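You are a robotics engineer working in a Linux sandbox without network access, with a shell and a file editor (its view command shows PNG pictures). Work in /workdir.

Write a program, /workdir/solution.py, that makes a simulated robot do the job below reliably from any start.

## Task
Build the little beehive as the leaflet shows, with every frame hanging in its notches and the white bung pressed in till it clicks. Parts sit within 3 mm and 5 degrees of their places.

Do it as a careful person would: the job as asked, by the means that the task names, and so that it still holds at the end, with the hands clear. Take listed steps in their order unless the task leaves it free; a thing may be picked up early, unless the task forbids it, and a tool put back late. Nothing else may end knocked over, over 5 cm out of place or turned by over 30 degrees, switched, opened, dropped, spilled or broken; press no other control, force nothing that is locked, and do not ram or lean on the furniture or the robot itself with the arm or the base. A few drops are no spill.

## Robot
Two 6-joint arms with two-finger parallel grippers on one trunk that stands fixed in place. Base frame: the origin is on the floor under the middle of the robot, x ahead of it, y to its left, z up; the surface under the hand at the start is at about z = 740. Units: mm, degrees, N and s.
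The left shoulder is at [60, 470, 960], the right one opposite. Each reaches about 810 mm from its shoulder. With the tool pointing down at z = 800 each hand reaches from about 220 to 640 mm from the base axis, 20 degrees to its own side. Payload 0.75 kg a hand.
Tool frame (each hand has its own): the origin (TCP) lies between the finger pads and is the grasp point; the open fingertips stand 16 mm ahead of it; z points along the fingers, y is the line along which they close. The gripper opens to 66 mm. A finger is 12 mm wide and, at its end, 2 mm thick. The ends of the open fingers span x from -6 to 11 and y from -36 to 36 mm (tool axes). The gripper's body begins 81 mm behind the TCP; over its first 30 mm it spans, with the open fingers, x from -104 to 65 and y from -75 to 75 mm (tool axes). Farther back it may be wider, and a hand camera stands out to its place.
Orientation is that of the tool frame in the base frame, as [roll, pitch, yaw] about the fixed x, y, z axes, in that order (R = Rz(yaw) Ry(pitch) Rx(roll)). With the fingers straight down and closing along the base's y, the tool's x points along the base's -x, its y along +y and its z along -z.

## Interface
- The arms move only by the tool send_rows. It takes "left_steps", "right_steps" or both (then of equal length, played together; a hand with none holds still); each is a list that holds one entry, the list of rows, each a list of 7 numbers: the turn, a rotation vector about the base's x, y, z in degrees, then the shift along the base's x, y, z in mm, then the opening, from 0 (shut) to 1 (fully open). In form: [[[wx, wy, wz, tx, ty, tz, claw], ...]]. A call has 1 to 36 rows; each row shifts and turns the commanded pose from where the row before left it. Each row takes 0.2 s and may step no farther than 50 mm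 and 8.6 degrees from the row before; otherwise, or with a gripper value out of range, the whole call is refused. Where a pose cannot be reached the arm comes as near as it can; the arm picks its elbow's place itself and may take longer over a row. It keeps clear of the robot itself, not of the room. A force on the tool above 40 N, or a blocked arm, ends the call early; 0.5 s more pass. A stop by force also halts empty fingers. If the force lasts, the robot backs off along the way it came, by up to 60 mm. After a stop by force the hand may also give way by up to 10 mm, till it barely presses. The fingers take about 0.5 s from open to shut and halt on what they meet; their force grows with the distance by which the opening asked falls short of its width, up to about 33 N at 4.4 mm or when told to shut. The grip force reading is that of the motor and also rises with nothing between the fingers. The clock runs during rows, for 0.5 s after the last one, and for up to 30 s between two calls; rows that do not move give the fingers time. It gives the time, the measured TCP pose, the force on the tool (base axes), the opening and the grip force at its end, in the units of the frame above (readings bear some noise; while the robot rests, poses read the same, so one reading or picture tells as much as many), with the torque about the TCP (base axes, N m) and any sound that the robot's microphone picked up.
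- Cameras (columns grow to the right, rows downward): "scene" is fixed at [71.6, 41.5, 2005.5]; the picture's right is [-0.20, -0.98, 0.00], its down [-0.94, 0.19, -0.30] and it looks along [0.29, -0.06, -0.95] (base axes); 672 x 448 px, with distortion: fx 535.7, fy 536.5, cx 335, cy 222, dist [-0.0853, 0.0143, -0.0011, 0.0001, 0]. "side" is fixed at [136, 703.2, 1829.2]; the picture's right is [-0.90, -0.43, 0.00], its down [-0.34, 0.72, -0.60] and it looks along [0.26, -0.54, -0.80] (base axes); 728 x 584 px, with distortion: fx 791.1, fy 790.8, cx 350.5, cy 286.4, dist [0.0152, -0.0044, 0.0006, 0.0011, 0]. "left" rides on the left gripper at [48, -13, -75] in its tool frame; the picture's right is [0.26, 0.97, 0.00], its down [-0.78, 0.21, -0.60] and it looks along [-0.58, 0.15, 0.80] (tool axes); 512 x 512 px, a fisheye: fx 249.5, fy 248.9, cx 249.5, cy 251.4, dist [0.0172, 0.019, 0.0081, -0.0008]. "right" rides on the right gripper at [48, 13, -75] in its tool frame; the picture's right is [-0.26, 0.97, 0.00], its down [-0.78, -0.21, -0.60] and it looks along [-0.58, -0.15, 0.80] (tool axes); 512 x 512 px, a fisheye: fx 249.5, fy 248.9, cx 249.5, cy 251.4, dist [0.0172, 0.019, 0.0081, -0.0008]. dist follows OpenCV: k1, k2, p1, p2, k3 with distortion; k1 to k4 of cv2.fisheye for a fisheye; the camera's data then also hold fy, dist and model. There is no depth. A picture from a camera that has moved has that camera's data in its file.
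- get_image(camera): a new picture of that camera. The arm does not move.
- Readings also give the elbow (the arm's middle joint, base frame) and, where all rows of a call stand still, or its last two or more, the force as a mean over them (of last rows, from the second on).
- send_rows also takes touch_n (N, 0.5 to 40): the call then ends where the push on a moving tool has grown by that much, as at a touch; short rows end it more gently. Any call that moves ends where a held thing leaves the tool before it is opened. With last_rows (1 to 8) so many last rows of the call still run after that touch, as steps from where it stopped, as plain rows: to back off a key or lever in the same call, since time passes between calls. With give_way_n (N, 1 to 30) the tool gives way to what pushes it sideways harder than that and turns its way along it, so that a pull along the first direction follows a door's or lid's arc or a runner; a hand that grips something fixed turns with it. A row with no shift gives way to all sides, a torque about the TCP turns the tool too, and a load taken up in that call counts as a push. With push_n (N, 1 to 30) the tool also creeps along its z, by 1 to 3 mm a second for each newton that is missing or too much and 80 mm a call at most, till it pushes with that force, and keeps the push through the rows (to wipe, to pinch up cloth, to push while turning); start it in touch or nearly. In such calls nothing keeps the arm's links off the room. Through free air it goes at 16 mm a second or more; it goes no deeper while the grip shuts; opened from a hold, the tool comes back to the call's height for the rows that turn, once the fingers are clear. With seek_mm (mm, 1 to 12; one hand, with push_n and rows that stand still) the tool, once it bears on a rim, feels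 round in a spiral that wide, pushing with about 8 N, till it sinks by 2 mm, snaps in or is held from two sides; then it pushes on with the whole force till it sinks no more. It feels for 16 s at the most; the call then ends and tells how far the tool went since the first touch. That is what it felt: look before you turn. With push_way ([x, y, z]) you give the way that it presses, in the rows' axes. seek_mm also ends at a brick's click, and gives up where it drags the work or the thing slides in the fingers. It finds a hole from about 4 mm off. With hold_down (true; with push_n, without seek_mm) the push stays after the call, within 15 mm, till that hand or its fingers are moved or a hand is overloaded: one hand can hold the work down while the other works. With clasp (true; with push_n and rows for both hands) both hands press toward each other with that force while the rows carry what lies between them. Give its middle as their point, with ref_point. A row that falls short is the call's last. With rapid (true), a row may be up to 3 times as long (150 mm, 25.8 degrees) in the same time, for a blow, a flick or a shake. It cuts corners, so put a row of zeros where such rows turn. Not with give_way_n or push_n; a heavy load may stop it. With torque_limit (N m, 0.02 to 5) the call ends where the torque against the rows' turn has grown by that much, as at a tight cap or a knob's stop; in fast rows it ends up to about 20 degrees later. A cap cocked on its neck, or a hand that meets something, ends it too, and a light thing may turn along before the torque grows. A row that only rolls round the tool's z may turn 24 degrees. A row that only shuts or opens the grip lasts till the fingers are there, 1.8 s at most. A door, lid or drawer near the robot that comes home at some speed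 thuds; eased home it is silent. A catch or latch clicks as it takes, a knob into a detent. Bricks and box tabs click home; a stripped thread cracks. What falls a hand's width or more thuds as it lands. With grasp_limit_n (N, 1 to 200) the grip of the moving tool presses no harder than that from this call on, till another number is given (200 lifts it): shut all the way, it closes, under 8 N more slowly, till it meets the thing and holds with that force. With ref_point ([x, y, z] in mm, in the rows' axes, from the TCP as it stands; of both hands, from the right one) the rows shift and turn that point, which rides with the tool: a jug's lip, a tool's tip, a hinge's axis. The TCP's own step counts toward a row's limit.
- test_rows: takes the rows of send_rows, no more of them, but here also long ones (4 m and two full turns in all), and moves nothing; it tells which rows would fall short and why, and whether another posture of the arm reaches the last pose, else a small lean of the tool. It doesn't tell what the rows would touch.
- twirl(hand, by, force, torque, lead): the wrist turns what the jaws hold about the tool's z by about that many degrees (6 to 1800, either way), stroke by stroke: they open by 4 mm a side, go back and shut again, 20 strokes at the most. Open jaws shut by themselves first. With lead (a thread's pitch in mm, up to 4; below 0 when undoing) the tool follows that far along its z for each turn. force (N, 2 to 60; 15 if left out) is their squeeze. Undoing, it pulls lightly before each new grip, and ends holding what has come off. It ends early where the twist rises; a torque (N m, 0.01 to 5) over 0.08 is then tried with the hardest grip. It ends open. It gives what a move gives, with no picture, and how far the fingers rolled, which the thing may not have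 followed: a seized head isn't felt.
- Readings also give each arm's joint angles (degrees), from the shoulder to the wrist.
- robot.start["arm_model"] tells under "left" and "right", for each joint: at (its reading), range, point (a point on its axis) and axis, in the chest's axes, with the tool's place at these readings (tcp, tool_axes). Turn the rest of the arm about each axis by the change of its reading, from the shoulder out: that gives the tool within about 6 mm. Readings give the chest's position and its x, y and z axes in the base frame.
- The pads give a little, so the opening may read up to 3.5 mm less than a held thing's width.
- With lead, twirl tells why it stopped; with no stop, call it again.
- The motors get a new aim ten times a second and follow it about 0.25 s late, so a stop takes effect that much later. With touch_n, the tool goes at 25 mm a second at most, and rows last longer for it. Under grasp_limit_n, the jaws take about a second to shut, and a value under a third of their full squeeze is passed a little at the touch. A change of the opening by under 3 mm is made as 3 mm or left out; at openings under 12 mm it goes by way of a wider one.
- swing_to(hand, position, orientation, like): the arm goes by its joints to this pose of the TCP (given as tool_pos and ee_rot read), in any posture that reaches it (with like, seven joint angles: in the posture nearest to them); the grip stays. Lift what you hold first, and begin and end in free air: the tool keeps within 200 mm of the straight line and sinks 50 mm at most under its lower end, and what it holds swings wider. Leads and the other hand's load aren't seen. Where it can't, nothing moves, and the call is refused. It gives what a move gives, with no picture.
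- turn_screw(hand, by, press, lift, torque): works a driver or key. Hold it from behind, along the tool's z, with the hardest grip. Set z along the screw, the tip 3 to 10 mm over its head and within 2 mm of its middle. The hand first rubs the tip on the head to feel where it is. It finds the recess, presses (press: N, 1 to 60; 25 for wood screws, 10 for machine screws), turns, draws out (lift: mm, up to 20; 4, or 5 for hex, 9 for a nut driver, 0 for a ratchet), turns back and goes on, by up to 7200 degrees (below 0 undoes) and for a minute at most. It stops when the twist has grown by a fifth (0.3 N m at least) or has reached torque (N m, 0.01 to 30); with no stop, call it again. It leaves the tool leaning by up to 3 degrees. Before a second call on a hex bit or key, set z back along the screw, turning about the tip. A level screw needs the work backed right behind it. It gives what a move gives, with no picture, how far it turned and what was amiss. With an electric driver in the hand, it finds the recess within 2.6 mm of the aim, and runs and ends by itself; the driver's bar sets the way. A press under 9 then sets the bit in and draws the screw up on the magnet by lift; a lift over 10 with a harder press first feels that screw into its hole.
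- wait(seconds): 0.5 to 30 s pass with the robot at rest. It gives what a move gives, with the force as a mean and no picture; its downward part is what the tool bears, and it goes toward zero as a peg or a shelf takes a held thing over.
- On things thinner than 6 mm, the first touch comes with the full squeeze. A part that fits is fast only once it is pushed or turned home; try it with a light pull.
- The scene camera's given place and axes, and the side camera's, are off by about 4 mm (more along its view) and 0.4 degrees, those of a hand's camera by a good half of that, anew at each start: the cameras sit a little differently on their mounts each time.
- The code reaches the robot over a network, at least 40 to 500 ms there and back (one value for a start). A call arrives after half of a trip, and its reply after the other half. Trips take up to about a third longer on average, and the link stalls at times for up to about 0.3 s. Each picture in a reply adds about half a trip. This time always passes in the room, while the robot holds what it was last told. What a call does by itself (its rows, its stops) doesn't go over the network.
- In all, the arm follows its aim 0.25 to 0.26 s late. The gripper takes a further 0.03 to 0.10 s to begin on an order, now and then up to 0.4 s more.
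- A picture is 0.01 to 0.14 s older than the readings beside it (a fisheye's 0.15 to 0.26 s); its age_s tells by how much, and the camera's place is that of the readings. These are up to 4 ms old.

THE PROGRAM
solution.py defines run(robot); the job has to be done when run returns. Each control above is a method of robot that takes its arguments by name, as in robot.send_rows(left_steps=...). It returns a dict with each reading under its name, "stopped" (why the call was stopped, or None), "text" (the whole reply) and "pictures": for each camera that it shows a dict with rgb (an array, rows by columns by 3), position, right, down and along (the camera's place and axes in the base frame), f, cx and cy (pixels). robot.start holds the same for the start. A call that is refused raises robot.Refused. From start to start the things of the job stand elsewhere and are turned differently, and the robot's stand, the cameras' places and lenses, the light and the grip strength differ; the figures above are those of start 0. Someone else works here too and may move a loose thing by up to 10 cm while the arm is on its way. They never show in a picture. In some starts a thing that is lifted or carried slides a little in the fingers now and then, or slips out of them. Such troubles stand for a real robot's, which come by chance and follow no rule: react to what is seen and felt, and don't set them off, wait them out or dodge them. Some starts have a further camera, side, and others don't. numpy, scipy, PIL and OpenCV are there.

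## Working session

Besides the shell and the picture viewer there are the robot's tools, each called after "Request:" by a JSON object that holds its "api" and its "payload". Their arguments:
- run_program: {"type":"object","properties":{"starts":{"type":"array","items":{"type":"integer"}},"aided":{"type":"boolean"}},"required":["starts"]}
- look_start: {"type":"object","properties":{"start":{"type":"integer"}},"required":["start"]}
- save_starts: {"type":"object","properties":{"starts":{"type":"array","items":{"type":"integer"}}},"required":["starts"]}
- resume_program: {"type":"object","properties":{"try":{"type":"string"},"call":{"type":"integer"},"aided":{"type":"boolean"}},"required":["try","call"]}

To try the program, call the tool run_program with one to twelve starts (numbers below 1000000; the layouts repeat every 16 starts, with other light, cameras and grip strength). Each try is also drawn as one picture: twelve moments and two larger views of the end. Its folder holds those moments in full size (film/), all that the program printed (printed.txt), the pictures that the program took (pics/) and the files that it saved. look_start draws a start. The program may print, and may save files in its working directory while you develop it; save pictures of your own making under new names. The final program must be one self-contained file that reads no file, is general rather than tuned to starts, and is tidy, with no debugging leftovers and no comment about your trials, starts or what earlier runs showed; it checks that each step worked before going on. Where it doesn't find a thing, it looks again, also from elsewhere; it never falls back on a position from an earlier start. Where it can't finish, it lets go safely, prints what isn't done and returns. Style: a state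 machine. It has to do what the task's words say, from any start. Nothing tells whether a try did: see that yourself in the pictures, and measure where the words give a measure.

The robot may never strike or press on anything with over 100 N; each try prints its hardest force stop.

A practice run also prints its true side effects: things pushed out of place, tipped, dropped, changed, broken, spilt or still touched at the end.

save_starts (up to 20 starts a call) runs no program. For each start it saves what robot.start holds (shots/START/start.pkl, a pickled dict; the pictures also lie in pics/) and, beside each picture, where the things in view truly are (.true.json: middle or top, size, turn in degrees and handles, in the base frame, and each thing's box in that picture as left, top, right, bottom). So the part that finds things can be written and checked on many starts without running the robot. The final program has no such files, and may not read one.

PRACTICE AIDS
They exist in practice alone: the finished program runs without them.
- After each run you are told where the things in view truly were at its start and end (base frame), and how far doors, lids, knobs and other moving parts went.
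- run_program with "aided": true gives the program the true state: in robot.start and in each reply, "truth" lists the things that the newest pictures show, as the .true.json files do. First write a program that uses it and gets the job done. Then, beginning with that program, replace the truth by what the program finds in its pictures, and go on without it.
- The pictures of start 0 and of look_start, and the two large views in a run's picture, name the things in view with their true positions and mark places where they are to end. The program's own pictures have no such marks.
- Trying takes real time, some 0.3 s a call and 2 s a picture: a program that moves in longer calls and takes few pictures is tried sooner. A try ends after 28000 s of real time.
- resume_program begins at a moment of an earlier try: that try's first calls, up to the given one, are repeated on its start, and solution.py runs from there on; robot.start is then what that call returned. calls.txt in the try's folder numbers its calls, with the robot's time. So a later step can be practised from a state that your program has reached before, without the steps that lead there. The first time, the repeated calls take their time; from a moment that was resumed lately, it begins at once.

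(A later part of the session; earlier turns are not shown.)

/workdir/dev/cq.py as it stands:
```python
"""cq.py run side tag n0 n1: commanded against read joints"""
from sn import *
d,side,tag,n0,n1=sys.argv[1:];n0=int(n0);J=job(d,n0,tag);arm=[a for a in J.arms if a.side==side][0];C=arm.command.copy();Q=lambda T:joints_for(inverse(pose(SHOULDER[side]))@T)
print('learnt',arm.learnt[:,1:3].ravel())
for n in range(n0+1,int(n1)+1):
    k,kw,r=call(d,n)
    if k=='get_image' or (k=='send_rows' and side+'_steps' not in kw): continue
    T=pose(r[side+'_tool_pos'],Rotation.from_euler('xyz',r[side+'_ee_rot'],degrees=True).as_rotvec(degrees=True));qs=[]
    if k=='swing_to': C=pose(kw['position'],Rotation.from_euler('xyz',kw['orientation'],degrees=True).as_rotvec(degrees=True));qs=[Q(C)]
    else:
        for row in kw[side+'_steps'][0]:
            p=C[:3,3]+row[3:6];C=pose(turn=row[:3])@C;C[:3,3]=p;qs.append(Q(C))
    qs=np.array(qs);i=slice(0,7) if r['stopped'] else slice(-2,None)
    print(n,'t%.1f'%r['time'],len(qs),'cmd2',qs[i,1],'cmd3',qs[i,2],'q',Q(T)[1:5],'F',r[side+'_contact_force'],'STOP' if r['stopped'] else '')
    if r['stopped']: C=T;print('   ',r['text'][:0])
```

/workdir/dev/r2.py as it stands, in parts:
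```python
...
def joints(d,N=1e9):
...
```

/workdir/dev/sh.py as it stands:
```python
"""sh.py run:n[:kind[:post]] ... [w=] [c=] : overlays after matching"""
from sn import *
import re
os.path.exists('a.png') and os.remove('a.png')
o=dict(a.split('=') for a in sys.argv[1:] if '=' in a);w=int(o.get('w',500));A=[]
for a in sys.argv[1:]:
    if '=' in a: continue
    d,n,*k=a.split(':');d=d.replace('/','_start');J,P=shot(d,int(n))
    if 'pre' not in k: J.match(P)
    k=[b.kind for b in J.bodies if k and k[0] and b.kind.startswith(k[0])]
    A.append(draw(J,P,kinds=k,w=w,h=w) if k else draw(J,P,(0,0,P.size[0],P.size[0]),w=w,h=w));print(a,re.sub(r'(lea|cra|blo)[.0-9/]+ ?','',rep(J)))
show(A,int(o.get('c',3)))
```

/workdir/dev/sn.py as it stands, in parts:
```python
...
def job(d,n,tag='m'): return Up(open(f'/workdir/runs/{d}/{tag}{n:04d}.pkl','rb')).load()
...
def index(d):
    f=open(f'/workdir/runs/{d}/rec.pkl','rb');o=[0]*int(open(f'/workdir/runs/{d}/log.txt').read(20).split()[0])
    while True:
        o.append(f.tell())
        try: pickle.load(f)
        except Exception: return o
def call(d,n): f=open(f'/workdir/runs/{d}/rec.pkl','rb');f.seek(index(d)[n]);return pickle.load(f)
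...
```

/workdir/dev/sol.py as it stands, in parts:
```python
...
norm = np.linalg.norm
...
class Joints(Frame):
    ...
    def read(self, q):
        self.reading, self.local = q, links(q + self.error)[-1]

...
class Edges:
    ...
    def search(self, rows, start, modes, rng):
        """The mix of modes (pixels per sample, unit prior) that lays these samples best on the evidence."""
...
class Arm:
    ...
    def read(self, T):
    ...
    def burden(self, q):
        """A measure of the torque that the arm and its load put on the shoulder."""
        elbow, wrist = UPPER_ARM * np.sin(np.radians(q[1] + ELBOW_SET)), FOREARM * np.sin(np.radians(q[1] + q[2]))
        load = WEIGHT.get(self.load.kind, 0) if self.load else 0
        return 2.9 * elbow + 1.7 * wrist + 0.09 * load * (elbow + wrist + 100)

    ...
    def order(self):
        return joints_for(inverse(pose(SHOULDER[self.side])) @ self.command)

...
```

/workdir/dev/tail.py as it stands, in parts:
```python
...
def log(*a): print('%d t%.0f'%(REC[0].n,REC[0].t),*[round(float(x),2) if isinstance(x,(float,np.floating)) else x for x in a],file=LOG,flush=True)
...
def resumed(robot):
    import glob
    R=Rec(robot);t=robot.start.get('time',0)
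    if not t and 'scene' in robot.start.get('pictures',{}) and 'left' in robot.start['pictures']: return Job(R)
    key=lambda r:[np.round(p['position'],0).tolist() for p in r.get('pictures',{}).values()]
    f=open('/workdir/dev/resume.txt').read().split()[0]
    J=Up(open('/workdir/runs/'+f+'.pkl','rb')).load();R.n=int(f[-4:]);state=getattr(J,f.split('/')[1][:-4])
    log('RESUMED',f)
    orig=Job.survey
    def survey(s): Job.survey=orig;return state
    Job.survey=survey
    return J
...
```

```bash
cd /workdir/dev && export OMP_NUM_THREADS=1 OPENBLAS_NUM_THREADS=1; cat sn.py; python3 cq.py 017_start69 right take 785 830 2>&1 | cut -c1-260
```

```text
import sys,os,pickle,functools;sys.path[:0]=['/workdir','/workdir/dev'];os.makedirs('/tmp/rp',exist_ok=True);os.chdir('/tmp/rp')
import solution as S,rec,cv2,numpy as np
from solution import *
os.chdir('/workdir/dev');S.dev_match=S.dev_snap=lambda *a:0;S.dev_find=lambda r,x:x
class Up(pickle.Unpickler):
    def persistent_load(s,p): return {'class':lambda n:getattr(S,n),'shape':S.shape_of,'seat':S.LEAFLET.__getitem__,'robot':lambda _:None}[p[0]](p[1])
def job(d,n,tag='m'): return Up(open(f'/workdir/runs/{d}/{tag}{n:04d}.pkl','rb')).load()
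@functools.lru_cache(None)
def index(d):
    f=open(f'/workdir/runs/{d}/rec.pkl','rb');o=[0]*int(open(f'/workdir/runs/{d}/log.txt').read(20).split()[0])
    while True:
        o.append(f.tell())
        try: pickle.load(f)
        except Exception: return o
def call(d,n): f=open(f'/workdir/runs/{d}/rec.pkl','rb');f.seek(index(d)[n]);return pickle.load(f)
def shot(d,n):
    J=job(d,n);_,kw,r=call(d,n);c=kw['camera'];P=Picture(r['pictures'][c],J.cameras[c])
    if hasattr(J,'mask_hands'): J.mask_hands(P)
    return J,P
def draw(J,P,box=None,w=700,kinds=None,h=None):
    E=Edges.of(P,J.besides());B=J.besides()
    if box is None:
        p=E.pixel[[B[i].kind in kinds for i in E.body]] if kinds else E.pixel;c=(p.min(0)+p.max(0))/2;r=np.ptp(p,axis=0).max()/2+12;box=(*(c-r),*(c+r))
    x0,y0,x1,y1=box;k=w/(x1-x0);im=np.uint8(np.clip(np.exp(P.logs)-25,0,255))[:,:,::-1].copy();im[cv2.morphologyEx(P.hidden,cv2.MORPH_GRADIENT,np.ones((2,2)))>0]=(120,120,0)
    im=cv2.warpAffine(im,np.array([[k,0,-k*x0],[0,k,-k*y0]]),(w,h or int(round(k*(y1-y0)))),flags=cv2.INTER_CUBIC)
    for p,t in zip((E.pixel-(x0,y0))*k,E.along): cv2.line(im,np.int32((p-1.5*t)*16).tolist(),np.int32((p+1.5*t)*16).tolist(),(255,0,255) if k<2.5 else (255,255,0),1,cv2.LINE_AA,4)
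    return im
def show(A,c=2):
    c=min(c,len(A));A=list(A)+[A[0]*0]*(-len(A)%c);cv2.imwrite('/workdir/dev/a.png',np.vstack([np.hstack(A[i:i+c]) for i in range(0,len(A),c)]))
def rep(J): return ' '.join(f'{b.kind[:3]}{b.match:.1f}/{b.shown:.0f}'.replace('0.','.') for b in J.besides() if b.shown)
learnt [ 0.0  0.1  0.0 -0.2]
786 t1665.8 22 cmd2 [52.3 51.5] cmd3 [54.7 54.6] q [52.2 55.7 29.7 41.0] F [-13.1, 1.9, 0.0] 
788 t1669.2 8 cmd2 [53.9 53.0] cmd3 [54.6 54.7] q [54.1 55.4 30.8 39.3] F [-7.6, 0.3, 0.2] 
789 t1671.5 6 cmd2 [53.0 53.0] cmd3 [54.2 54.3] q [54.0 55.5 30.6 39.3] F [-3.5, -0.2, -1.2] 
790 t1673.7 6 cmd2 [53.0 53.0] cmd3 [54.0 54.2] q [54.1 55.3 30.8 39.5] F [-1.1, -0.2, -0.9] 
791 t1676.7 10 cmd2 [57.4 56.6] cmd3 [55.4 55.2] q [57.3 56.4 33.8 35.6] F [-10.3, 0.9, 0.9] 
792 t1678.9 6 cmd2 [56.6 56.6] cmd3 [55.2 55.2] q [57.3 56.4 33.7 35.4] F [-3.4, 0.3, 1.4] 
794 t1680.9 1 cmd2 [56.0] cmd3 [55.1] q [57.2 56.5 33.7 35.3] F [-0.8, 0.4, -1.3] 
795 t1682.7 3 cmd2 [56.0 56.0] cmd3 [55.1 55.1] q [57.3 56.3 33.8 35.6] F [11.1, -1.3, 0.1] 
797 t1686.2 9 cmd2 [51.9 52.9] cmd3 [54.9 55.0] q [55.7 56.1 32.1 37.8] F [6.3, -1.8, -7.5] 
798 t1688.8 7 cmd2 [51.6 52.6] cmd3 [55.3 55.2] q [55.4 56.3 31.4 37.3] F [16.6, -2.3, -6.9] 
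799 t1690.9 6 cmd2 [52.6 52.6] cmd3 [54.3 54.4] q [55.4 55.9 32.2 38.0] F [7.0, 0.5, -7.4] 
800 t1693.1 6 cmd2 [52.6 52.6] cmd3 [54.1 54.2] q [55.4 55.5 31.8 38.2] F [7.1, -0.7, -7.7] 
802 t1696.5 36 cmd2 [51.9 51.0 50.1 49.3 48.5 47.4 46.4] cmd3 [55.1 55.3 55.4 55.4 55.4 55.1 54.7] q [55.4 56.6 29.1 41.7] F [-6.2, 0.9, -0.6] STOP
    
806 t1703.9 3 cmd2 [55.4 55.4] cmd3 [56.6 56.6] q [55.4 56.5 29.2 41.8] F [-7.0, 1.3, -0.1] 
807 t1707.2 25 cmd2 [54.4 53.6 52.8 52.0 51.1 50.2 49.3] cmd3 [56.5 56.3 56.0 55.6 55.5 55.3 55.0] q [54.8 52.3 25.6 48.1] F [4.1, -0.6, -0.5] STOP
    
811 t1714.6 3 cmd2 [54.8 54.8] cmd3 [52.3 52.3] q [54.8 52.4 25.6 48.1] F [3.7, -0.8, 0.5] 
812 t1718.0 24 cmd2 [53.9 53.0 52.2 51.4 50.6 49.9 49.2] cmd3 [52.3 52.1 51.9 51.5 51.2 50.7 50.2] q [54.5 46.7 22.4 56.0] F [5.4, -0.5, -1.3] STOP
    
816 t1725.3 3 cmd2 [54.5 54.5] cmd3 [46.7 46.7] q [54.5 47.3 22.4 55.5] F [6.3, -1.1, -0.9] 
817 t1728.6 22 cmd2 [53.6 52.7 51.9 51.1 50.3 49.6 48.9] cmd3 [46.8 46.8 46.7 46.4 46.2 45.8 45.3] q [54.3 42.0 20.5 63.1] F [6.4, -1.0, -0.3] STOP
    
821 t1735.9 3 cmd2 [54.3 54.3] cmd3 [42.0 42.0] q [54.2 42.1 20.5 63.0] F [4.1, -0.1, -0.4] 
822 t1739.0 20 cmd2 [53.3 52.4 51.6 50.8 49.9 49.1 48.4] cmd3 [42.0 41.9 41.7 41.3 41.1 40.9 40.5] q [54.1 39.4 19.5 68.0] F [8.4, -1.2, -0.5] STOP
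    
826 t1746.4 3 cmd2 [54.1 54.1] cmd3 [39.4 39.4] q [54.0 39.5 19.4 67.9] F [2.3, 0.0, -1.8] 
827 t1751.3 19 cmd2 [44.4 45.4] cmd3 [30.2 30.3] q [48.2 26.3 17.9 83.3] F [11.7, -1.9, 1.5] 
828 t1752.5 1 cmd2 [48.2] cmd3 [26.3] q [48.5 27.7 17.6 82.7] F [3.7, -0.2, 0.7] 
830 t1759.7 27 cmd2 [23.3 24.1] cmd3 [78.6 78.5] q [26.5 79.1 23.5 44.0] F [6.5, 4.1, -2.8] 
```

```bash
cd /workdir/src && cat c_belief.py | sed -n 1,75p
```

```text
# ---------------------------------------------------------------------------------------------------- kinematics

SHOULDER = {'left': (60, 470, 960), 'right': (60, -470, 960)}
UPPER_ARM, FOREARM, HAND = np.hypot(60, 300), 300.0, 199.8
ELBOW_SET = np.degrees(np.arctan2(60, 300))
JOINT_OFFSETS = ((0, 0, 0), (0, 0, 0), (60, 0, 300), (0, 0, FOREARM), (0, 0, 0), (0, 0, HAND))
JOINT_AXES = np.eye(3)[[2, 1, 1, 2, 1, 2]]
CAMERA_MOUNT = {'left': at(47.8, -13.4, -75.5, -104.83) @ turned(x=36.63) @ turned(z=180),
                'right': at(48.1, 12.6, -75.05, -75.17) @ turned(x=36.63) @ turned(z=180)}


def links(q):
    """The poses of an arm's six links, seen from its shoulder; the last one is the tool's."""
    return list(itertools.accumulate(map(pose, JOINT_OFFSETS, JOINT_AXES * np.asarray(q)[:, None]), np.matmul))


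def joints_for(T):
    """Joint angles for tool poses seen from the shoulder; the arm is straight where one is too far."""
    x, y, z = np.moveaxis(T[..., :3, 3] - HAND * T[..., :3, 2], -1, 0)
    bend = np.arccos(np.clip((x * x + y * y + z * z - UPPER_ARM ** 2 - FOREARM ** 2) / (2 * UPPER_ARM * FOREARM), -1, 1))
    slope = np.arctan2(np.hypot(x, y), z) - np.arctan2(FOREARM * np.sin(bend), UPPER_ARM + FOREARM * np.cos(bend))
    waist = np.arctan2(y, x)
    c, s = np.cos(waist)[..., None], np.sin(waist)[..., None]
    outward, across, up = c * T[..., 0, :] + s * T[..., 1, :], c * T[..., 1, :] - s * T[..., 0, :], T[..., 2, :]
    c, s = np.cos(slope + bend)[..., None], np.sin(slope + bend)[..., None]
    under, ahead = c * outward - s * up, s * outward + c * up
    q = (waist, slope, bend, np.arctan2(across[..., 2], under[..., 2]), np.arccos(np.clip(ahead[..., 2], -1, 1)),
         np.arctan2(ahead[..., 1], -ahead[..., 0]))
    return np.degrees(np.stack(q, -1)) + (0, -ELBOW_SET, ELBOW_SET, 0, 0, 0)


def strain(q):
    """How awkward postures are: 0 if easy, 1 at the edge of what the arm can be trusted with."""
    easy = np.array([(-100, -60, 60, -130, 35, -135), (100, 60, 135, 130, 108, 135)])
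    edge = np.array([(-130, -85, 28, -166, 14, -166), (130, 68, 155, 166, 122, 166)])
    bent = np.maximum((q - easy[0]) / (edge[0] - easy[0]), (q - easy[1]) / (edge[1] - easy[1])).max(-1)
    waist, upper, lower = np.radians([q[..., 0], q[..., 1] + ELBOW_SET, q[..., 1] + q[..., 2]])
    wrist = UPPER_ARM * np.exp(1j * upper) + FOREARM * np.exp(1j * lower)
    off_trunk = np.hypot(np.maximum(wrist.imag * np.cos(waist) - 55, 0), np.maximum(wrist.real + 35, 0))
    return np.maximum(np.maximum(bent, (120 - off_trunk) / 35), 0)


# ---------------------------------------------------------------------------------------------------- belief

class Belief:
    """A Kalman filter over small corrections, six numbers each, to a tree of frames."""

    def __init__(self):
        self.frames = []
        self.covariance = np.zeros((0, 0))

    def add(self, frame):
        self.frames.append(frame)
        self.covariance = np.pad(self.covariance, (0, 6))
        return slice(len(self.covariance) - 6, len(self.covariance))

    def correct(self, change):
        for frame in self.frames:
            frame.correct(change[frame.slot])

    def save(self):
        return self.covariance.copy(), [dict(vars(frame)) for frame in self.frames]

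    def restore(self, saved):
        self.covariance = saved[0].copy()
        for frame, values in zip(self.frames, saved[1]):
            frame.__dict__ = dict(values)


class Frame:
    """A frame whose pose in its parent (or in the room) is known only so well."""

    def __init__(self, belief, parent, local, spread):
```

```bash
cd /workdir/dev && export OMP_NUM_THREADS=1 OPENBLAS_NUM_THREADS=1; cat > bu.py <<'E'
"""burden at each carry start and the shoulder's lag"""
from sn import *
import glob
out=[]
for f in sorted(glob.glob('/workdir/runs/01[3-9]*/carry*.pkl')+glob.glob('/workdir/runs/01[3-9]*/insert*.pkl')):
    d=f.split('/')[-2];n=int(f[-8:-4]);tag=f.split('/')[-1][:-8]
    try: J=job(d,n,tag)
    except Exception as e: continue
    a=J.way.arm;q=a.joints.reading
    b=a.burden(q)
    if b>1150: out.append((b,d,n,tag,J.part.kind,q[1:3].round(1),round((a.order()-q)[1],1)))
for o in sorted(out,key=lambda o:-o[0])[:40]: print('%.0f'%o[0],*o[1:])
E
python3 bu.py
```

```text
1524 014_start69 824 carry roof [60.8 43.1] -4.9
1493 014_start69 797 insert roof [57.4 50.5] -1.8
1470 017_start69 800 carry roof [55.4 55.5] -2.8
1466 014_start69 783 carry roof [55.2 56.3] -3.0
1466 014_start69 794 carry roof [50.9 28.5] -1.1
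1464 014_start69 789 carry roof [50.0 32.9] -1.2
1440 017_start69 828 carry roof [48.5 27.7] -0.3
1425 017_start75 857 insert roof [45.1 44.2] -2.0
1419 014_start49 141 carry side wall [62.2 34.8] -2.8
1416 013_start55 146 carry side wall [61.6 35.8] -2.2
1415 017_start76 874 carry roof [48.2 62.7] -3.3
1412 014_start55 99 carry side wall [60.7 36.3] -2.0
1407 013_start49 142 carry side wall [60.1 38.4] -2.8
1403 013_start49 57 carry side wall [60.7 42.0] -2.5
1400 014_start49 57 carry side wall [60.2 42.5] -2.1
1397 014_start66 896 carry roof [49.3 68.1] -2.5
1395 013_start49 188 carry end wall [65.3 37.4] -2.1
1387 014_start69 160 carry side wall [56.2 41.0] -3.1
1386 014_start49 187 carry end wall [63.8 40.3] -1.9
1385 017_start79 137 carry side wall [57.2 44.8] -2.8
1382 017_start74 749 insert roof [41.0 55.6] -1.3
1381 017_start72 825 insert roof [40.7 52.3] -2.1
1379 017_start76 128 carry side wall [57.5 48.2] -2.3
1379 013_start62 192 carry side wall [55.5 44.6] -2.3
1378 013_start48 59 insert side wall [54.3 38.6] -1.2
1378 014_start66 902 insert roof [40.8 56.6] -1.3
1377 017_start76 879 insert roof [40.2 50.0] -2.4
1376 013_start62 47 carry side wall [55.1 44.8] -1.9
1375 017_start79 800 insert roof [40.0 49.9] -1.5
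1375 017_start74 743 carry roof [47.8 71.5] -2.5
1374 013_start55 199 carry side wall [55.9 48.1] -2.1
1373 014_start55 150 carry side wall [56.2 48.6] -2.3
1373 013_start48 133 insert side wall [53.4 39.2] -1.1
1370 014_start66 272 carry entrance wall [61.2 44.8] -2.7
1368 017_start72 820 carry roof [45.8 71.1] -2.7
1367 014_start66 217 carry end wall [60.9 45.7] -2.3
1367 017_start74 106 carry side wall [53.5 45.7] -2.7
1363 017_start76 313 carry entrance wall [57.3 41.9] -2.7
1359 014_start66 66 insert side wall [51.7 43.3] -1.4
1358 014_start66 276 carry entrance wall [55.3 32.0] -1.8
```

```bash
cd /workdir/dev && cat > ck.py <<'E'
"""true offsets at each check"""
import sys,re,glob,numpy as np
for d in sorted(glob.glob(f'/workdir/runs/{sys.argv[1]}')):
    o=d.split('/')[-1]+':'
    for l in open(d+'/log.txt'):
        m=re.search(r'CHECK (.*?) \[(.*?)\] T-B \[(.*?)\] tilt (\d+)',l)
        if m:
            b=np.array(m[2].split(),float);t=np.array(m[3].split(),float)
            o+=f' {m[1][:3]} b{np.linalg.norm(b[:3]):.1f}/{np.linalg.norm(b[3:]):.1f} e{np.linalg.norm(t[:2]):.1f}'+(f' T{m[4]}' if m[4]!='0' else '')
    print(o.replace('0.','.'))
E
python3 ck.py '017*'; ./lg 017_start75 178 230; ./lg 017_start74 400 432
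```

```text
017_start69: sid b.5/.4 e.4 sid b.6/.2 e.7 end b1.6/.7 e.7 ent b.4/.4 e1.0 gat b.8/.8 e.7 T1 fee b.6/.2 e.1 exc b.9/.2 e2.9 fra b.7/.7 e.5 fra b1.0/.8 e1.1 fra b1.5/.8 e1.1 fra b1.3/.4 e.4 cro b.4/.4 e.7 bun b1.0/.1 e.9 roo b.8/.7 e1.7
017_start72: sid b1.4/.5 e.9 sid b1.3/.5 e.2 end b1.3/.8 e.8 ent b.7/.1 e1.1 gat b.7/.4 e1.8 T1 fee b1.8/.6 e1.3 exc b.5/2.9 e2.3 fra b.7/.7 e1.0 fra b.8/1.1 e.5 fra b1.0/.8 e.4 fra b1.0/.4 e.1 cro b.4/.5 e.7 bun b1.8/.4 e1.8 T4 roo b.5/.5 e.9
017_start74: sid b1.1/.9 e.4 sid b.6/.4 e.3 end b1.4/.6 e1.3 ent b.5/.2 e.8 gat b.8/.4 e.5 fee b2.0/.3 e.5 exc b1.7/4.0 e4.3 exc b1.0/.2 e.5 fra b.9/.8 e1.0 fra b.8/1.0 e1.7 fra b.4/.7 e1.2 fra b.7/.6 e.8 cro b.7/.3 e.4 bun b.5/.2 e1.6 T1 roo b.8/.5 e1.2
017_start75: sid b1.2/1.1 e.1 sid b1.8/.3 e1.4 end b1.0/.6 e.7 ent b.6/.4 e.6 gat b.8/.7 e.4 fee b.9/.5 e.9 exc b.9/.4 e.9 fra b.5/.9 e.4 fra b.7/.5 e.8 fra b1.1/.5 e.6 fra b.9/.9 e.8 cro b.6/.3 e.4 bun b.7/.3 e.4 roo b1.0/.3 e.6
017_start76: fee b3.4/1.9 e2.3 sid b1.0/.8 e.9 sid b.7/.4 e.7 end b.8/.5 e.2 ent b.5/.5 e.1 gat b1.0/.5 e.2 T2 fee b.5/.2 e1.0 exc b.9/.4 e1.2 fra b1.6/1.1 e1.1 fra b2.1/1.6 e1.3 fra b.8/1.5 e1.0 fra b1.1/.6 e1.4 cro b.5/.2 e.1 bun b.7/.1 e1.0 T1 roo b1.3/.4 e1.6
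017_start79: sid b.4/.2 e.3 sid b.7/.8 e.8 end b.7/.4 e2.1 ent b.5/.5 e.6 gat b.6/.6 e.8 T1 fee b.7/.2 e.9 exc b.9/.5 e.6 fra b.9/.6 e.8 fra b1.4/.4 e.3 fra b1.1/.8 e.4 fra b2.2/2.4 e1.0 cro b.5/.2 e.9 bun b1.7/.5 e.5 T4 roo b.7/.1 e.6
179 CHECK side wall [-.2 .9 1.5 .3 -.0 -.1] T-B [-1.3 -.5 -1.5] tilt 0
179 == choose side wall
180 BADFIND block [.79, .73, .6, .57, .49] [128.2 -4.8 .0 .0 .0 60.3]
180 plan 10 [548.3 -41.9 -66.8] end->(518,-42,53)
180 == slide_hive end wall
197 slide [-9.0 -.1 1.2] grip [-.1 .3 -2.0 -.3 .4 -.6] w 23.5 F [-2.4 1.7 -.6] agree .81
199 slide [4.9 -5.8 -1.6] grip [-.1 .6 -2.2 -.5 -.1 .1] w 23.8 F [10.3 6.5 -2.9] agree .78
201 slide [6.1 -15.0 -3.9] grip [-.1 1.4 .1 .1 -.1 2.4] w 24.0 F [-9.0 -5.0 -1.0] agree .74
203 slide [1.5 -10.1 -2.2] grip [.0 2.1 -.5 -.5 -.2 4.4] w 24.3 F [-5.7 -5.3 .0] agree .74
205 slide [6.2 -35.7 -9.0] grip [-3.0 17.4 -1.1 .0 .5 14.2] w 20.8 F [-17.0 -12.5 -1.6] agree .74
206 >> {'stopped': 'stopped in row 7 (right hand): the held thing left the tool; the commanded pose is now the measured one', 'stopped in row 7 (right hand)': 'the held thing
206 TROUBLE the right arm stopped: stopped in row 7 (right hand): the held thing left the tool; the commanded pose is now the measured one
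206 == recover end wall
210 == choose end wall
211 plan 10 [553.0 -50.6 46.3] end->(533,-51,46)
211 == slide_hive end wall
223 slide [.3 -6.0 -.6] grip [-.0 .4 -.2 -.2 -.0 .2] w 23.8 F [1.2 -.2 -2.5] agree .8
228 == choose end wall
229 plan 9 [535.8 -54.4 45.4] end->(526,-44,53)
229 == slide_hive end wall
401 == insert excluder
406 z106 [-.8 -.4 -.6 -.7 -.1 -.2] hand [-.5 1.4 -.3] Fz -3.6 T-B [.7 .0 .6] tilt 1
409 z70 [-1.1 -.4 -.0 .7 .2 .2] hand [-.5 1.0 -.8] Fz .7 T-B [-.0 -.4 .0] tilt 0
414 z13 [-.1 .5 -.5 .2 -.0 -.0] hand [-.7 .8 -.9] Fz 1.1 T-B [-.2 -.6 .5] tilt 0
417 z-0 [-.4 -.2 .3 -.3 .1 .1] hand [-.8 .8 -.7] Fz 1.4 T-B [.4 -.5 -.3] tilt 1
417 == release excluder
420 == check excluder
423 CHECK excluder [-1.1 -1.1 -.7 .1 4.0 -.3] T-B [4.3 -.5 .5] tilt 0
423 TROUBLE the excluder sits 1.7 mm and 4.0 degrees off
423 == recover excluder
429 == choose excluder
430 plan 1 [466.6 54.5 -103.8]
430 == take excluder left grip [-.0 -14.9 5.6] tilt 30 lean 0 slide .0 cost .1
```

```bash
cd /workdir/dev && export OMP_NUM_THREADS=1 OPENBLAS_NUM_THREADS=1; ./lg 017_start72 745 797; ./lg 017_start79 732 783; cat > tr.py <<'E'
"""tr.py run name n0 n1: truth of a thing over calls"""
from sn import *
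d,name,n0,n1=sys.argv[1:5];last=None
for n in range(int(n0),min(int(n1)+1,len(index(d))-1)):
    k,kw,r=call(d,n)
    s=[s for s in('left','right') if s+'_steps' in kw]
    if s and len(sys.argv)>5: print(n,s[0],'F',r[s[0]+'_contact_force'],'w',r[s[0]+'_gripper_width'],'z',r[s[0]+'_tool_pos'][2],r.get('heard') or '')
    v=[(t['centre'],t['yaw'],t['tilt']) for t in r.get('truth',[]) if name in t['name']]
    if v and v!=last: print(n,v);last=v
E
python3 tr.py 017_start72 bung 775 850 f | head -40;python3 tr.py 017_start79 bung 765 850
```

```text
745 plan 1 [487.7 -4.3 -102.3]
745 == take bung left grip [9.8 -.0 27.0] tilt 50 lean 0 slide .0 cost .4
762 == carry bung
767 == insert bung
771 z35 [.7 -.9 .1 .2 -.4 .2] hand [.3 -1.9 -1.0] Fz -1.5 T-B [-1.9 -.4 -1.1] tilt 2
777 z10 [-.3 -.3 1.3 .0 -.8 -.0] hand [.1 -2.4 -.1] Fz -.3 T-B [-2.4 .7 -1.3] tilt 1
780 z5 [-1.9 -.3 2.1 .1 .0 .2] hand [-.1 -1.9 .2] Fz .1 T-B [-2.6 .1 -.6] tilt 1
783 z5 [-.9 .2 1.1 .2 -.7 .2] hand [-.1 -1.8 .5] Fz 2.2 T-B [-2.8 -.3 -.6] tilt 1
790 >> {'heard': 'snap'}
790 == release bung
793 == check bung
796 CHECK bung [-.1 .2 1.8 -.1 .4 .0] T-B [-1.8 .4 -.8] tilt 4
796 == choose bung
797 plan 0 [488.0 -4.0 -102.3]
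797 == take roof right grip [.1 .0 57.5] tilt 30 lean 0 slide .0 cost .1
732 plan 0 [410.9 -22.1 -1.2]
732 == take bung left grip [-.0 -4.9 28.1] tilt 30 lean 0 slide .0 cost .1
751 == carry bung
756 == insert bung
760 z35 [.7 1.0 1.6 .4 .2 -.2] hand [-.1 .4 -1.2] Fz -.5 T-B [.4 .2 -.6] tilt 1
766 z10 [-.6 -.2 -1.0 .3 .1 -.1] hand [-.1 .4 -1.6] Fz .0 T-B [-.2 .5 .0] tilt 1
769 z4 [-.9 -.3 3.1 .8 .1 -.1] hand [.1 .1 -2.1] Fz .0 T-B [-.3 .2 -.6] tilt 1
772 z4 [-1.1 1.0 1.3 .1 .0 .2] hand [.1 .2 -2.0] Fz 2.2 T-B [-.2 -.6 -.8] tilt 2
776 >> {'heard': 'snap'}
776 == release bung
779 == check bung
782 CHECK bung [.4 1.0 1.3 -.4 .3 -.0] T-B [-.1 .5 -.3] tilt 4
782 == choose bung
783 plan 0 [411.2 -21.2 -1.0]
783 == take roof right grip [2.8 .0 57.3] tilt 20 lean 0 slide .0 cost .0
775 left F [-0.6, 2.8, -0.3] w 28.6 z 888.8 
775 [([482.0, -101.0, 872.0], -142.0, 1)]
778 left F [5.2, -6.7, 0.1] w 28.6 z 883.9 
778 [([482.0, -102.0, 867.0], -141.0, 1)]
779 [([482.0, -102.0, 868.0], -141.0, 1)]
781 left F [6.5, -9.7, 2.2] w 28.6 z 883.3 
781 [([481.0, -101.0, 867.0], -141.0, 1)]
784 left F [5.1, -5.8, 11.8] w 28.6 z 880.8 
784 [([481.0, -102.0, 865.0], -142.0, 2)]
785 left F [-9.2, 9.0, 11.7] w 28.6 z 880.8 
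785 [([481.0, -102.0, 865.0], -141.0, 1)]
786 left F [-11.7, 10.6, 13.9] w 28.6 z 880.6 
786 [([481.0, -102.0, 865.0], -142.0, 1)]
787 left F [6.5, -10.1, 18.8] w 28.3 z 879.9 
787 [([481.0, -102.0, 864.0], -142.0, 1)]
788 left F [-9.8, 4.8, 14.9] w 28.3 z 880.0 
788 [([481.0, -102.0, 864.0], -141.0, 1)]
789 left F [-3.9, -0.4, 18.7] w 28.3 z 879.9 
789 [([481.0, -102.0, 864.0], -141.0, 2)]
790 left F [-8.5, 3.6, 20.3] w 28.3 z 878.2 snap
790 [([481.0, -101.0, 863.0], -142.0, 4)]
791 left F [-3.6, 2.8, -0.6] w 28.3 z 878.6 
792 left F [-0.7, 0.9, -0.9] w 45.4 z 878.2 
793 left F [-1.0, 1.7, -2.7] w 45.4 z 921.1 
794 left F [-2.8, 4.7, -3.1] w 66.0 z 920.8 
798 left F [4.9, 1.6, 0.5] w 66.0 z 1103.5 
799 right F [-2.5, -1.6, 1.9] w 66.0 z 861.5 
801 right F [-10.0, -4.2, 0.0] w 41.0 z 842.9 
802 right F [-6.3, -2.1, 1.5] w 41.0 z 842.9 
803 right F [-6.4, -2.9, 0.5] w 41.0 z 842.4 
804 right F [-11.3, -4.2, 0.9] w 41.0 z 843.6 
805 right F [2.3, 0.5, 0.1] w 41.0 z 803.4 
806 right F [5.7, 1.3, -0.6] w 41.0 z 803.4 
807 right F [5.0, 2.1, 0.3] w 41.0 z 803.4 
808 right F [-2.0, -1.6, 0.2] w 41.0 z 803.8 
810 right F [-7.9, -3.1, 0.8] w 41.0 z 803.7 
811 right F [-7.4, -3.4, 0.1] w 41.0 z 803.8 
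812 right F [-1.5, -0.4, -0.1] w 41.0 z 803.2 
813 right F [-1.2, -0.5, 0.0] w 41.0 z 803.1 
814 right F [0.8, -0.6, -2.1] w 41.0 z 803.1 
765 [([501.0, -28.0, 871.0], 127.0, 1)]
767 [([501.0, -28.0, 869.0], 127.0, 1)]
770 [([502.0, -30.0, 867.0], 128.0, 2)]
773 [([503.0, -31.0, 867.0], 130.0, 5)]
774 [([503.0, -31.0, 867.0], 129.0, 5)]
776 [([501.0, -29.0, 863.0], 130.0, 4)]
777 [([501.0, -29.0, 863.0], 129.0, 5)]
778 [([501.0, -29.0, 863.0], 129.0, 4)]
```

```bash
cd /workdir/dev && export OMP_NUM_THREADS=1 OPENBLAS_NUM_THREADS=1; grep -n "'bung'\|'crown board'" -A3 ../src/b_kit.py | head -30; cat > bg.py <<'E'
from sn import *
import glob,re
for f in sorted(glob.glob(f'/workdir/runs/{sys.argv[1]}/log.txt')):
    d=f.split('/')[-2];L=open(f).read();a=re.findall(r'(\d+) t\d+ +steer z[45] .*\n(?:.*\n){0,3}?(\d+) t\d+ == release bung',L)
    if not a: continue
    n0,n1=map(int,a[-1]);J=job(d,n1,'release');s=J.way.arm.side;o=f'{d} {s[0]} tilt{np.degrees(np.arccos(-J.way.grip.tool[2,2])):.0f}:'
    for n in range(n0,n1+4):
        k,kw,r=call(d,n);v=[t for t in r.get('truth',[]) if 'bung' in t['name']]
        if v: o+=f" {v[0]['centre'][2]-860:.0f}/{v[0]['tilt']}"+(f"F{r[s+'_contact_force'][2]:.0f}" if s+'_contact_force' in r else '')+('*' if r.get('heard') else '')
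    print(o)
E
python3 bg.py '01*'
```

```text
78:    'crown board': [box('walnut', 112, 49, (0, 5.8)), box('walnut', 94, (49, 67), (0, 5.8), 'y'),
79-                    box('lime', 29.4, 7.9, (5.8, 21.6)), box(None, (65, 87), 11, (5, 5.85), round_=True)],
80:    'bung': [box('white', 15, 15, (6.5, 19.6), round_=True), box('white', 10.2, 10.2, (0.2, 6.5), round_=True)],
81-    'roof': [box('bottle', (121, 127.5), 82.7, (0, 26), 'x'), box('bottle', 121, (76, 82.7), (0, 26), 'y'),
82-             box('zinc', 127.5, 82.7, (26, 37)), box('cedar', 44, 8.4, (37, 55))],
83-    'rack': wall_rack(),
012_start4 l tilt40: 7/3 7/3F9 7/3 7/3 7/2F1 7/2F0 7/2F-4
014_start66 r tilt40: 6/4 6/2F11 5/0F10 5/0F12 5/2F16 4/5F16 3/4F17* 3/4F1 3/4F0 3/4F1
014_start69 r tilt10: 7/2 3/2F14* 3/2F5 3/2F1 3/2F-3
017_start69 r tilt10: 8/1 6/1F9 6/1 6/1 2/0F21* 2/0F4 2/0F-1 2/0F-0
017_start72 l tilt50: 8/1 7/1F2 7/1 7/1 5/2F12 5/1F12 5/1F14 4/1F19 4/1F15 4/2F19 3/4F20* 3/4F-1 3/4F-1 3/4F-3
017_start74 r tilt20: 8/1 5/1F16 5/1F15 2/1F16* 2/1F-2 2/1F1 2/1F1
017_start75 r tilt50: 9/2 6/2F6 6/2 6/2 6/1F11 5/1F13 4/1F14 4/1F15 2/0F20* 3/0F-1 2/0F-2 2/0F-1
017_start76 r tilt10: 9/1 6/0F10 6/0 6/0 3/1F17* 2/1F2 2/1F1 2/1F-4
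017_start79 l tilt30: 9/1 7/2F2 7/2 7/2 7/5F20 7/5F22 7/5F21 3/4F18* 3/5F-3 3/4F0 3/4F2
```

```bash
cd /workdir/dev && cat ed.py build.sh && python3 - <<'E'
s=open('tail.py').read()
s=s.replace("""    log('RESUMED',f)
""","""    log('RESUMED',f);exec(open('/workdir/dev/resume.txt').read().partition('\\n')[2])
""")
open('tail.py','w').write(s)
E
cp ../runs/017_start79/choose0782.pkl ../runs/017_start79/press0782.pkl; printf '017_start79/press0782\nJ.way.arm.clicks=0;Job.choose=lambda s:None;J.setbacks=3\n' > resume.txt; ./build.sh dev/tail.py
```

```text
import glob
def sub(a,b):
    fs=[f for f in glob.glob('/workdir/src/*.py')+['/workdir/dev/tail.py'] if a in open(f).read()]
    assert len(fs)==1,(a,fs);s=open(fs[0]).read();assert s.count(a)==1,(a,s.count(a));open(fs[0],'w').write(s.replace(a,b))
def cut(a,b,new):
    fs=[f for f in glob.glob('/workdir/src/*.py')+['/workdir/dev/tail.py'] if a in open(f).read()]
    assert len(fs)==1,(a,fs);s=open(fs[0]).read();assert s.count(a)==1,(a,s.count(a));i=s.index(a);j=s.index(b,i+1) if b else len(s);open(fs[0],'w').write(s[:i]+new+s[j:])
#!/bin/bash
# build.sh [tail files...]   (no tail: clean build)
cd /workdir; cat src/?_*.py > dev/sol.py
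if [ $# = 0 ]; then grep -v '# DEV$' dev/sol.py > solution.py; else cat dev/sol.py "$@" > solution.py; fi; python3 -m py_compile solution.py
```

Request:
{"api": "resume_program", "payload": {"try": "017_start79", "call": 782, "aided": true}}

```text
start 79: the program ran to its end; ended at 1533 s after 22 calls; force stops 0; side effects: none; picture: runs/018_start79/film.png
truly, at the start (base frame, mm): hive floor middle [537.0, -51.0, 809.0], turned -3.0 degrees; notched side wall middle [584.0, 314.0, 798.0], turned -106.0 degrees; notched side wall middle [634.0, 300.0, 798.0], turned -106.0 degrees; end wall middle [515.0, 263.0, 798.0], turned -106.0 degrees; entrance wall middle [549.0, 395.0, 798.0], turned -106.0 degrees; wax frame middle [366.0, 415.0, 808.0], turned -88.0 degrees; wax frame middle [367.0, 371.0, 808.0], turned -88.0 degrees; wax frame middle [369.0, 327.0, 808.0], turned -88.0 degrees; wax frame middle [371.0, 283.0, 808.0], turned -88.0 degrees; queen excluder middle [373.0, 239.0, 802.0], turned -88.0 degrees; candy feeder middle [326.0, -112.0, 782.0], turned 16.0 degrees; entrance gate middle [323.0, 138.0, 770.0], turned -80.0 degrees; crown board middle [355.0, -337.0, 751.0], turned -95.0 degrees; hive roof middle [599.0, -363.0, 768.0], turned 26.0 degrees; feed hole bung middle [497.0, 78.0, 750.0], turned 95.0 degrees; frame cradle middle [369.0, 327.0, 791.0], turned -88.0 degrees
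truly, at the end (base frame, mm): hive floor middle [405.0, -25.0, 809.0], turned -2.0 degrees; notched side wall middle [428.0, 36.0, 802.0], turned -2.0 degrees; notched side wall middle [424.0, -88.0, 802.0], turned -2.0 degrees; end wall middle [532.0, -29.0, 802.0], turned -92.0 degrees; entrance wall middle [315.0, -22.0, 802.0], turned -92.0 degrees; wax frame middle [348.0, -23.0, 809.0], turned 178.0 degrees; wax frame middle [382.0, -25.0, 809.0], turned 179.0 degrees; wax frame middle [416.0, -25.0, 809.0], turned 178.0 degrees; wax frame middle [449.0, -25.0, 809.0], turned 178.0 degrees; queen excluder middle [474.0, -27.0, 803.0], turned 178.0 degrees; candy feeder middle [503.0, -28.0, 794.0], turned -2.0 degrees; entrance gate middle [301.0, -22.0, 778.0], turned -92.0 degrees; crown board middle [425.0, -26.0, 863.0], turned -2.0 degrees; hive roof middle [599.0, -363.0, 768.0], turned 26.0 degrees; feed hole bung middle [501.0, -29.0, 862.0], turned 129.0 degrees; small parts block middle [332.0, 129.0, 753.0], turned -68.0 degrees
Not fitted: roof
```

```bash
cd /workdir/dev && export OMP_NUM_THREADS=1 OPENBLAS_NUM_THREADS=1; ./lg 018_start79 0 900; python3 tr.py 018_start79 bung 783 810 f
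```

```text
782 RESUMED 017_start79/press0782
782 == survey bung
782 == press bung
801 == check bung
804 CHECK bung [.1 .6 .3 -.3 .6 -.0] T-B [-.1 -.0 -.3] tilt 0
804 == <lambda> bung
804 END cpu 2.67
783 left F [13.8, -15.2, 1.9] w 65.9 z 934.6 
783 [([501.0, -29.0, 863.0], 129.0, 4)]
785 left F [3.1, -4.1, -0.9] w 0.0 z 934.5 
786 left F [5.5, -4.3, 2.0] w 0.0 z 902.3 
787 left F [-1.6, 2.8, -0.6] w 0.0 z 905.6 
788 left F [-4.2, 5.0, -0.4] w 0.0 z 903.0 
789 left F [-11.1, 12.6, -2.7] w 0.0 z 904.6 
790 left F [14.3, -13.7, 0.5] w 0.0 z 893.9 
791 left F [8.3, -8.6, -1.1] w 0.0 z 893.4 
791 [([501.0, -28.0, 863.0], 130.0, 4)]
792 left F [-1.3, 1.4, -2.0] w 0.0 z 893.3 
792 [([500.0, -28.0, 863.0], 130.0, 4)]
793 left F [-3.4, 5.4, 13.8] w 0.0 z 892.6 
793 [([502.0, -30.0, 863.0], 129.0, 5)]
794 left F [-9.3, 9.5, 8.6] w 0.0 z 892.7 
794 [([502.0, -29.0, 863.0], 129.0, 4)]
795 left F [3.5, -3.3, 15.1] w 0.0 z 892.4 
795 [([502.0, -29.0, 862.0], 129.0, 2)]
796 left F [-3.4, 4.2, 16.3] w 0.0 z 891.8 
796 [([501.0, -28.0, 862.0], 129.0, 1)]
797 left F [8.0, -6.9, 23.7] w 0.0 z 891.4 
797 [([501.0, -29.0, 862.0], 129.0, 0)]
798 left F [-10.1, 10.1, 16.1] w 0.0 z 891.5 
798 [([501.0, -28.0, 862.0], 129.0, 0)]
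799 left F [13.3, -11.0, 31.5] w 0.0 z 891.2 
799 [([501.0, -29.0, 862.0], 129.0, 0)]
800 left F [-9.1, 9.8, -3.0] w 0.0 z 892.1 
801 left F [-6.9, 6.1, -5.1] w 0.0 z 937.4 
802 left F [-4.1, 3.4, -3.8] w 65.9 z 937.5 
```

```bash
cd /workdir/dev && export OMP_NUM_THREADS=1 OPENBLAS_NUM_THREADS=1; python3 sh.py 017/75:180 017/75:211 w=700 c=2; python3 tr.py 017_start75 floor 196 212 f
```

```text
017/75:180 roo.7/211 rac.9/140 sid.8/69 sid.6/68 end.7/56 ent.9/70 fra.7/64 fra.6/91 fra.9/92 fra.7/78 exc.9/22 cro.7/123 fee.7/56 flo.7/192 gat.4/19
017/75:211 roo.7/211 rac.9/134 sid.1/67 sid.1/51 end.8/52 ent.8/70 fra.6/96 fra.7/92 fra.9/92 fra.7/78 exc.9/57 cro.6/142 fee.7/72 flo.1/111 gat.7/19 bun.6/18
196 right F [-2.4, 1.7, -0.6] w 23.5 z 872.5 
196 [([571.0, -78.0, 809.0], -56.0, 0)]
198 right F [10.3, 6.5, -2.9] w 23.8 z 873.9 
198 [([570.0, -142.0, 809.0], -23.0, 0)]
200 right F [-9.0, -5.0, -1.0] w 24.0 z 877.7 
200 [([559.0, -127.0, 810.0], 12.0, 1)]
202 right F [-5.7, -5.3, 0.0] w 24.3 z 877.2 
202 [([547.0, -81.0, 810.0], 42.0, 1)]
204 right F [-17.0, -12.5, -1.6] w 20.8 z 876.5 
204 [([546.0, -50.0, 809.0], 45.0, 0)]
206 right F [11.7, 6.9, 2.4] w 0.0 z 860.3 
206 [([551.0, -45.0, 809.0], 47.0, 0)]
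207 right F [-5.4, -3.3, -2.2] w 0.0 z 870.9 
207 [([552.0, -45.0, 809.0], 47.0, 0)]
208 right F [-3.3, -1.1, -2.8] w 11.1 z 866.5 
209 right F [14.7, 7.3, 1.6] w 11.1 z 929.3 
212 right F [-5.0, -5.6, -2.2] w 65.9 z 929.3 
```

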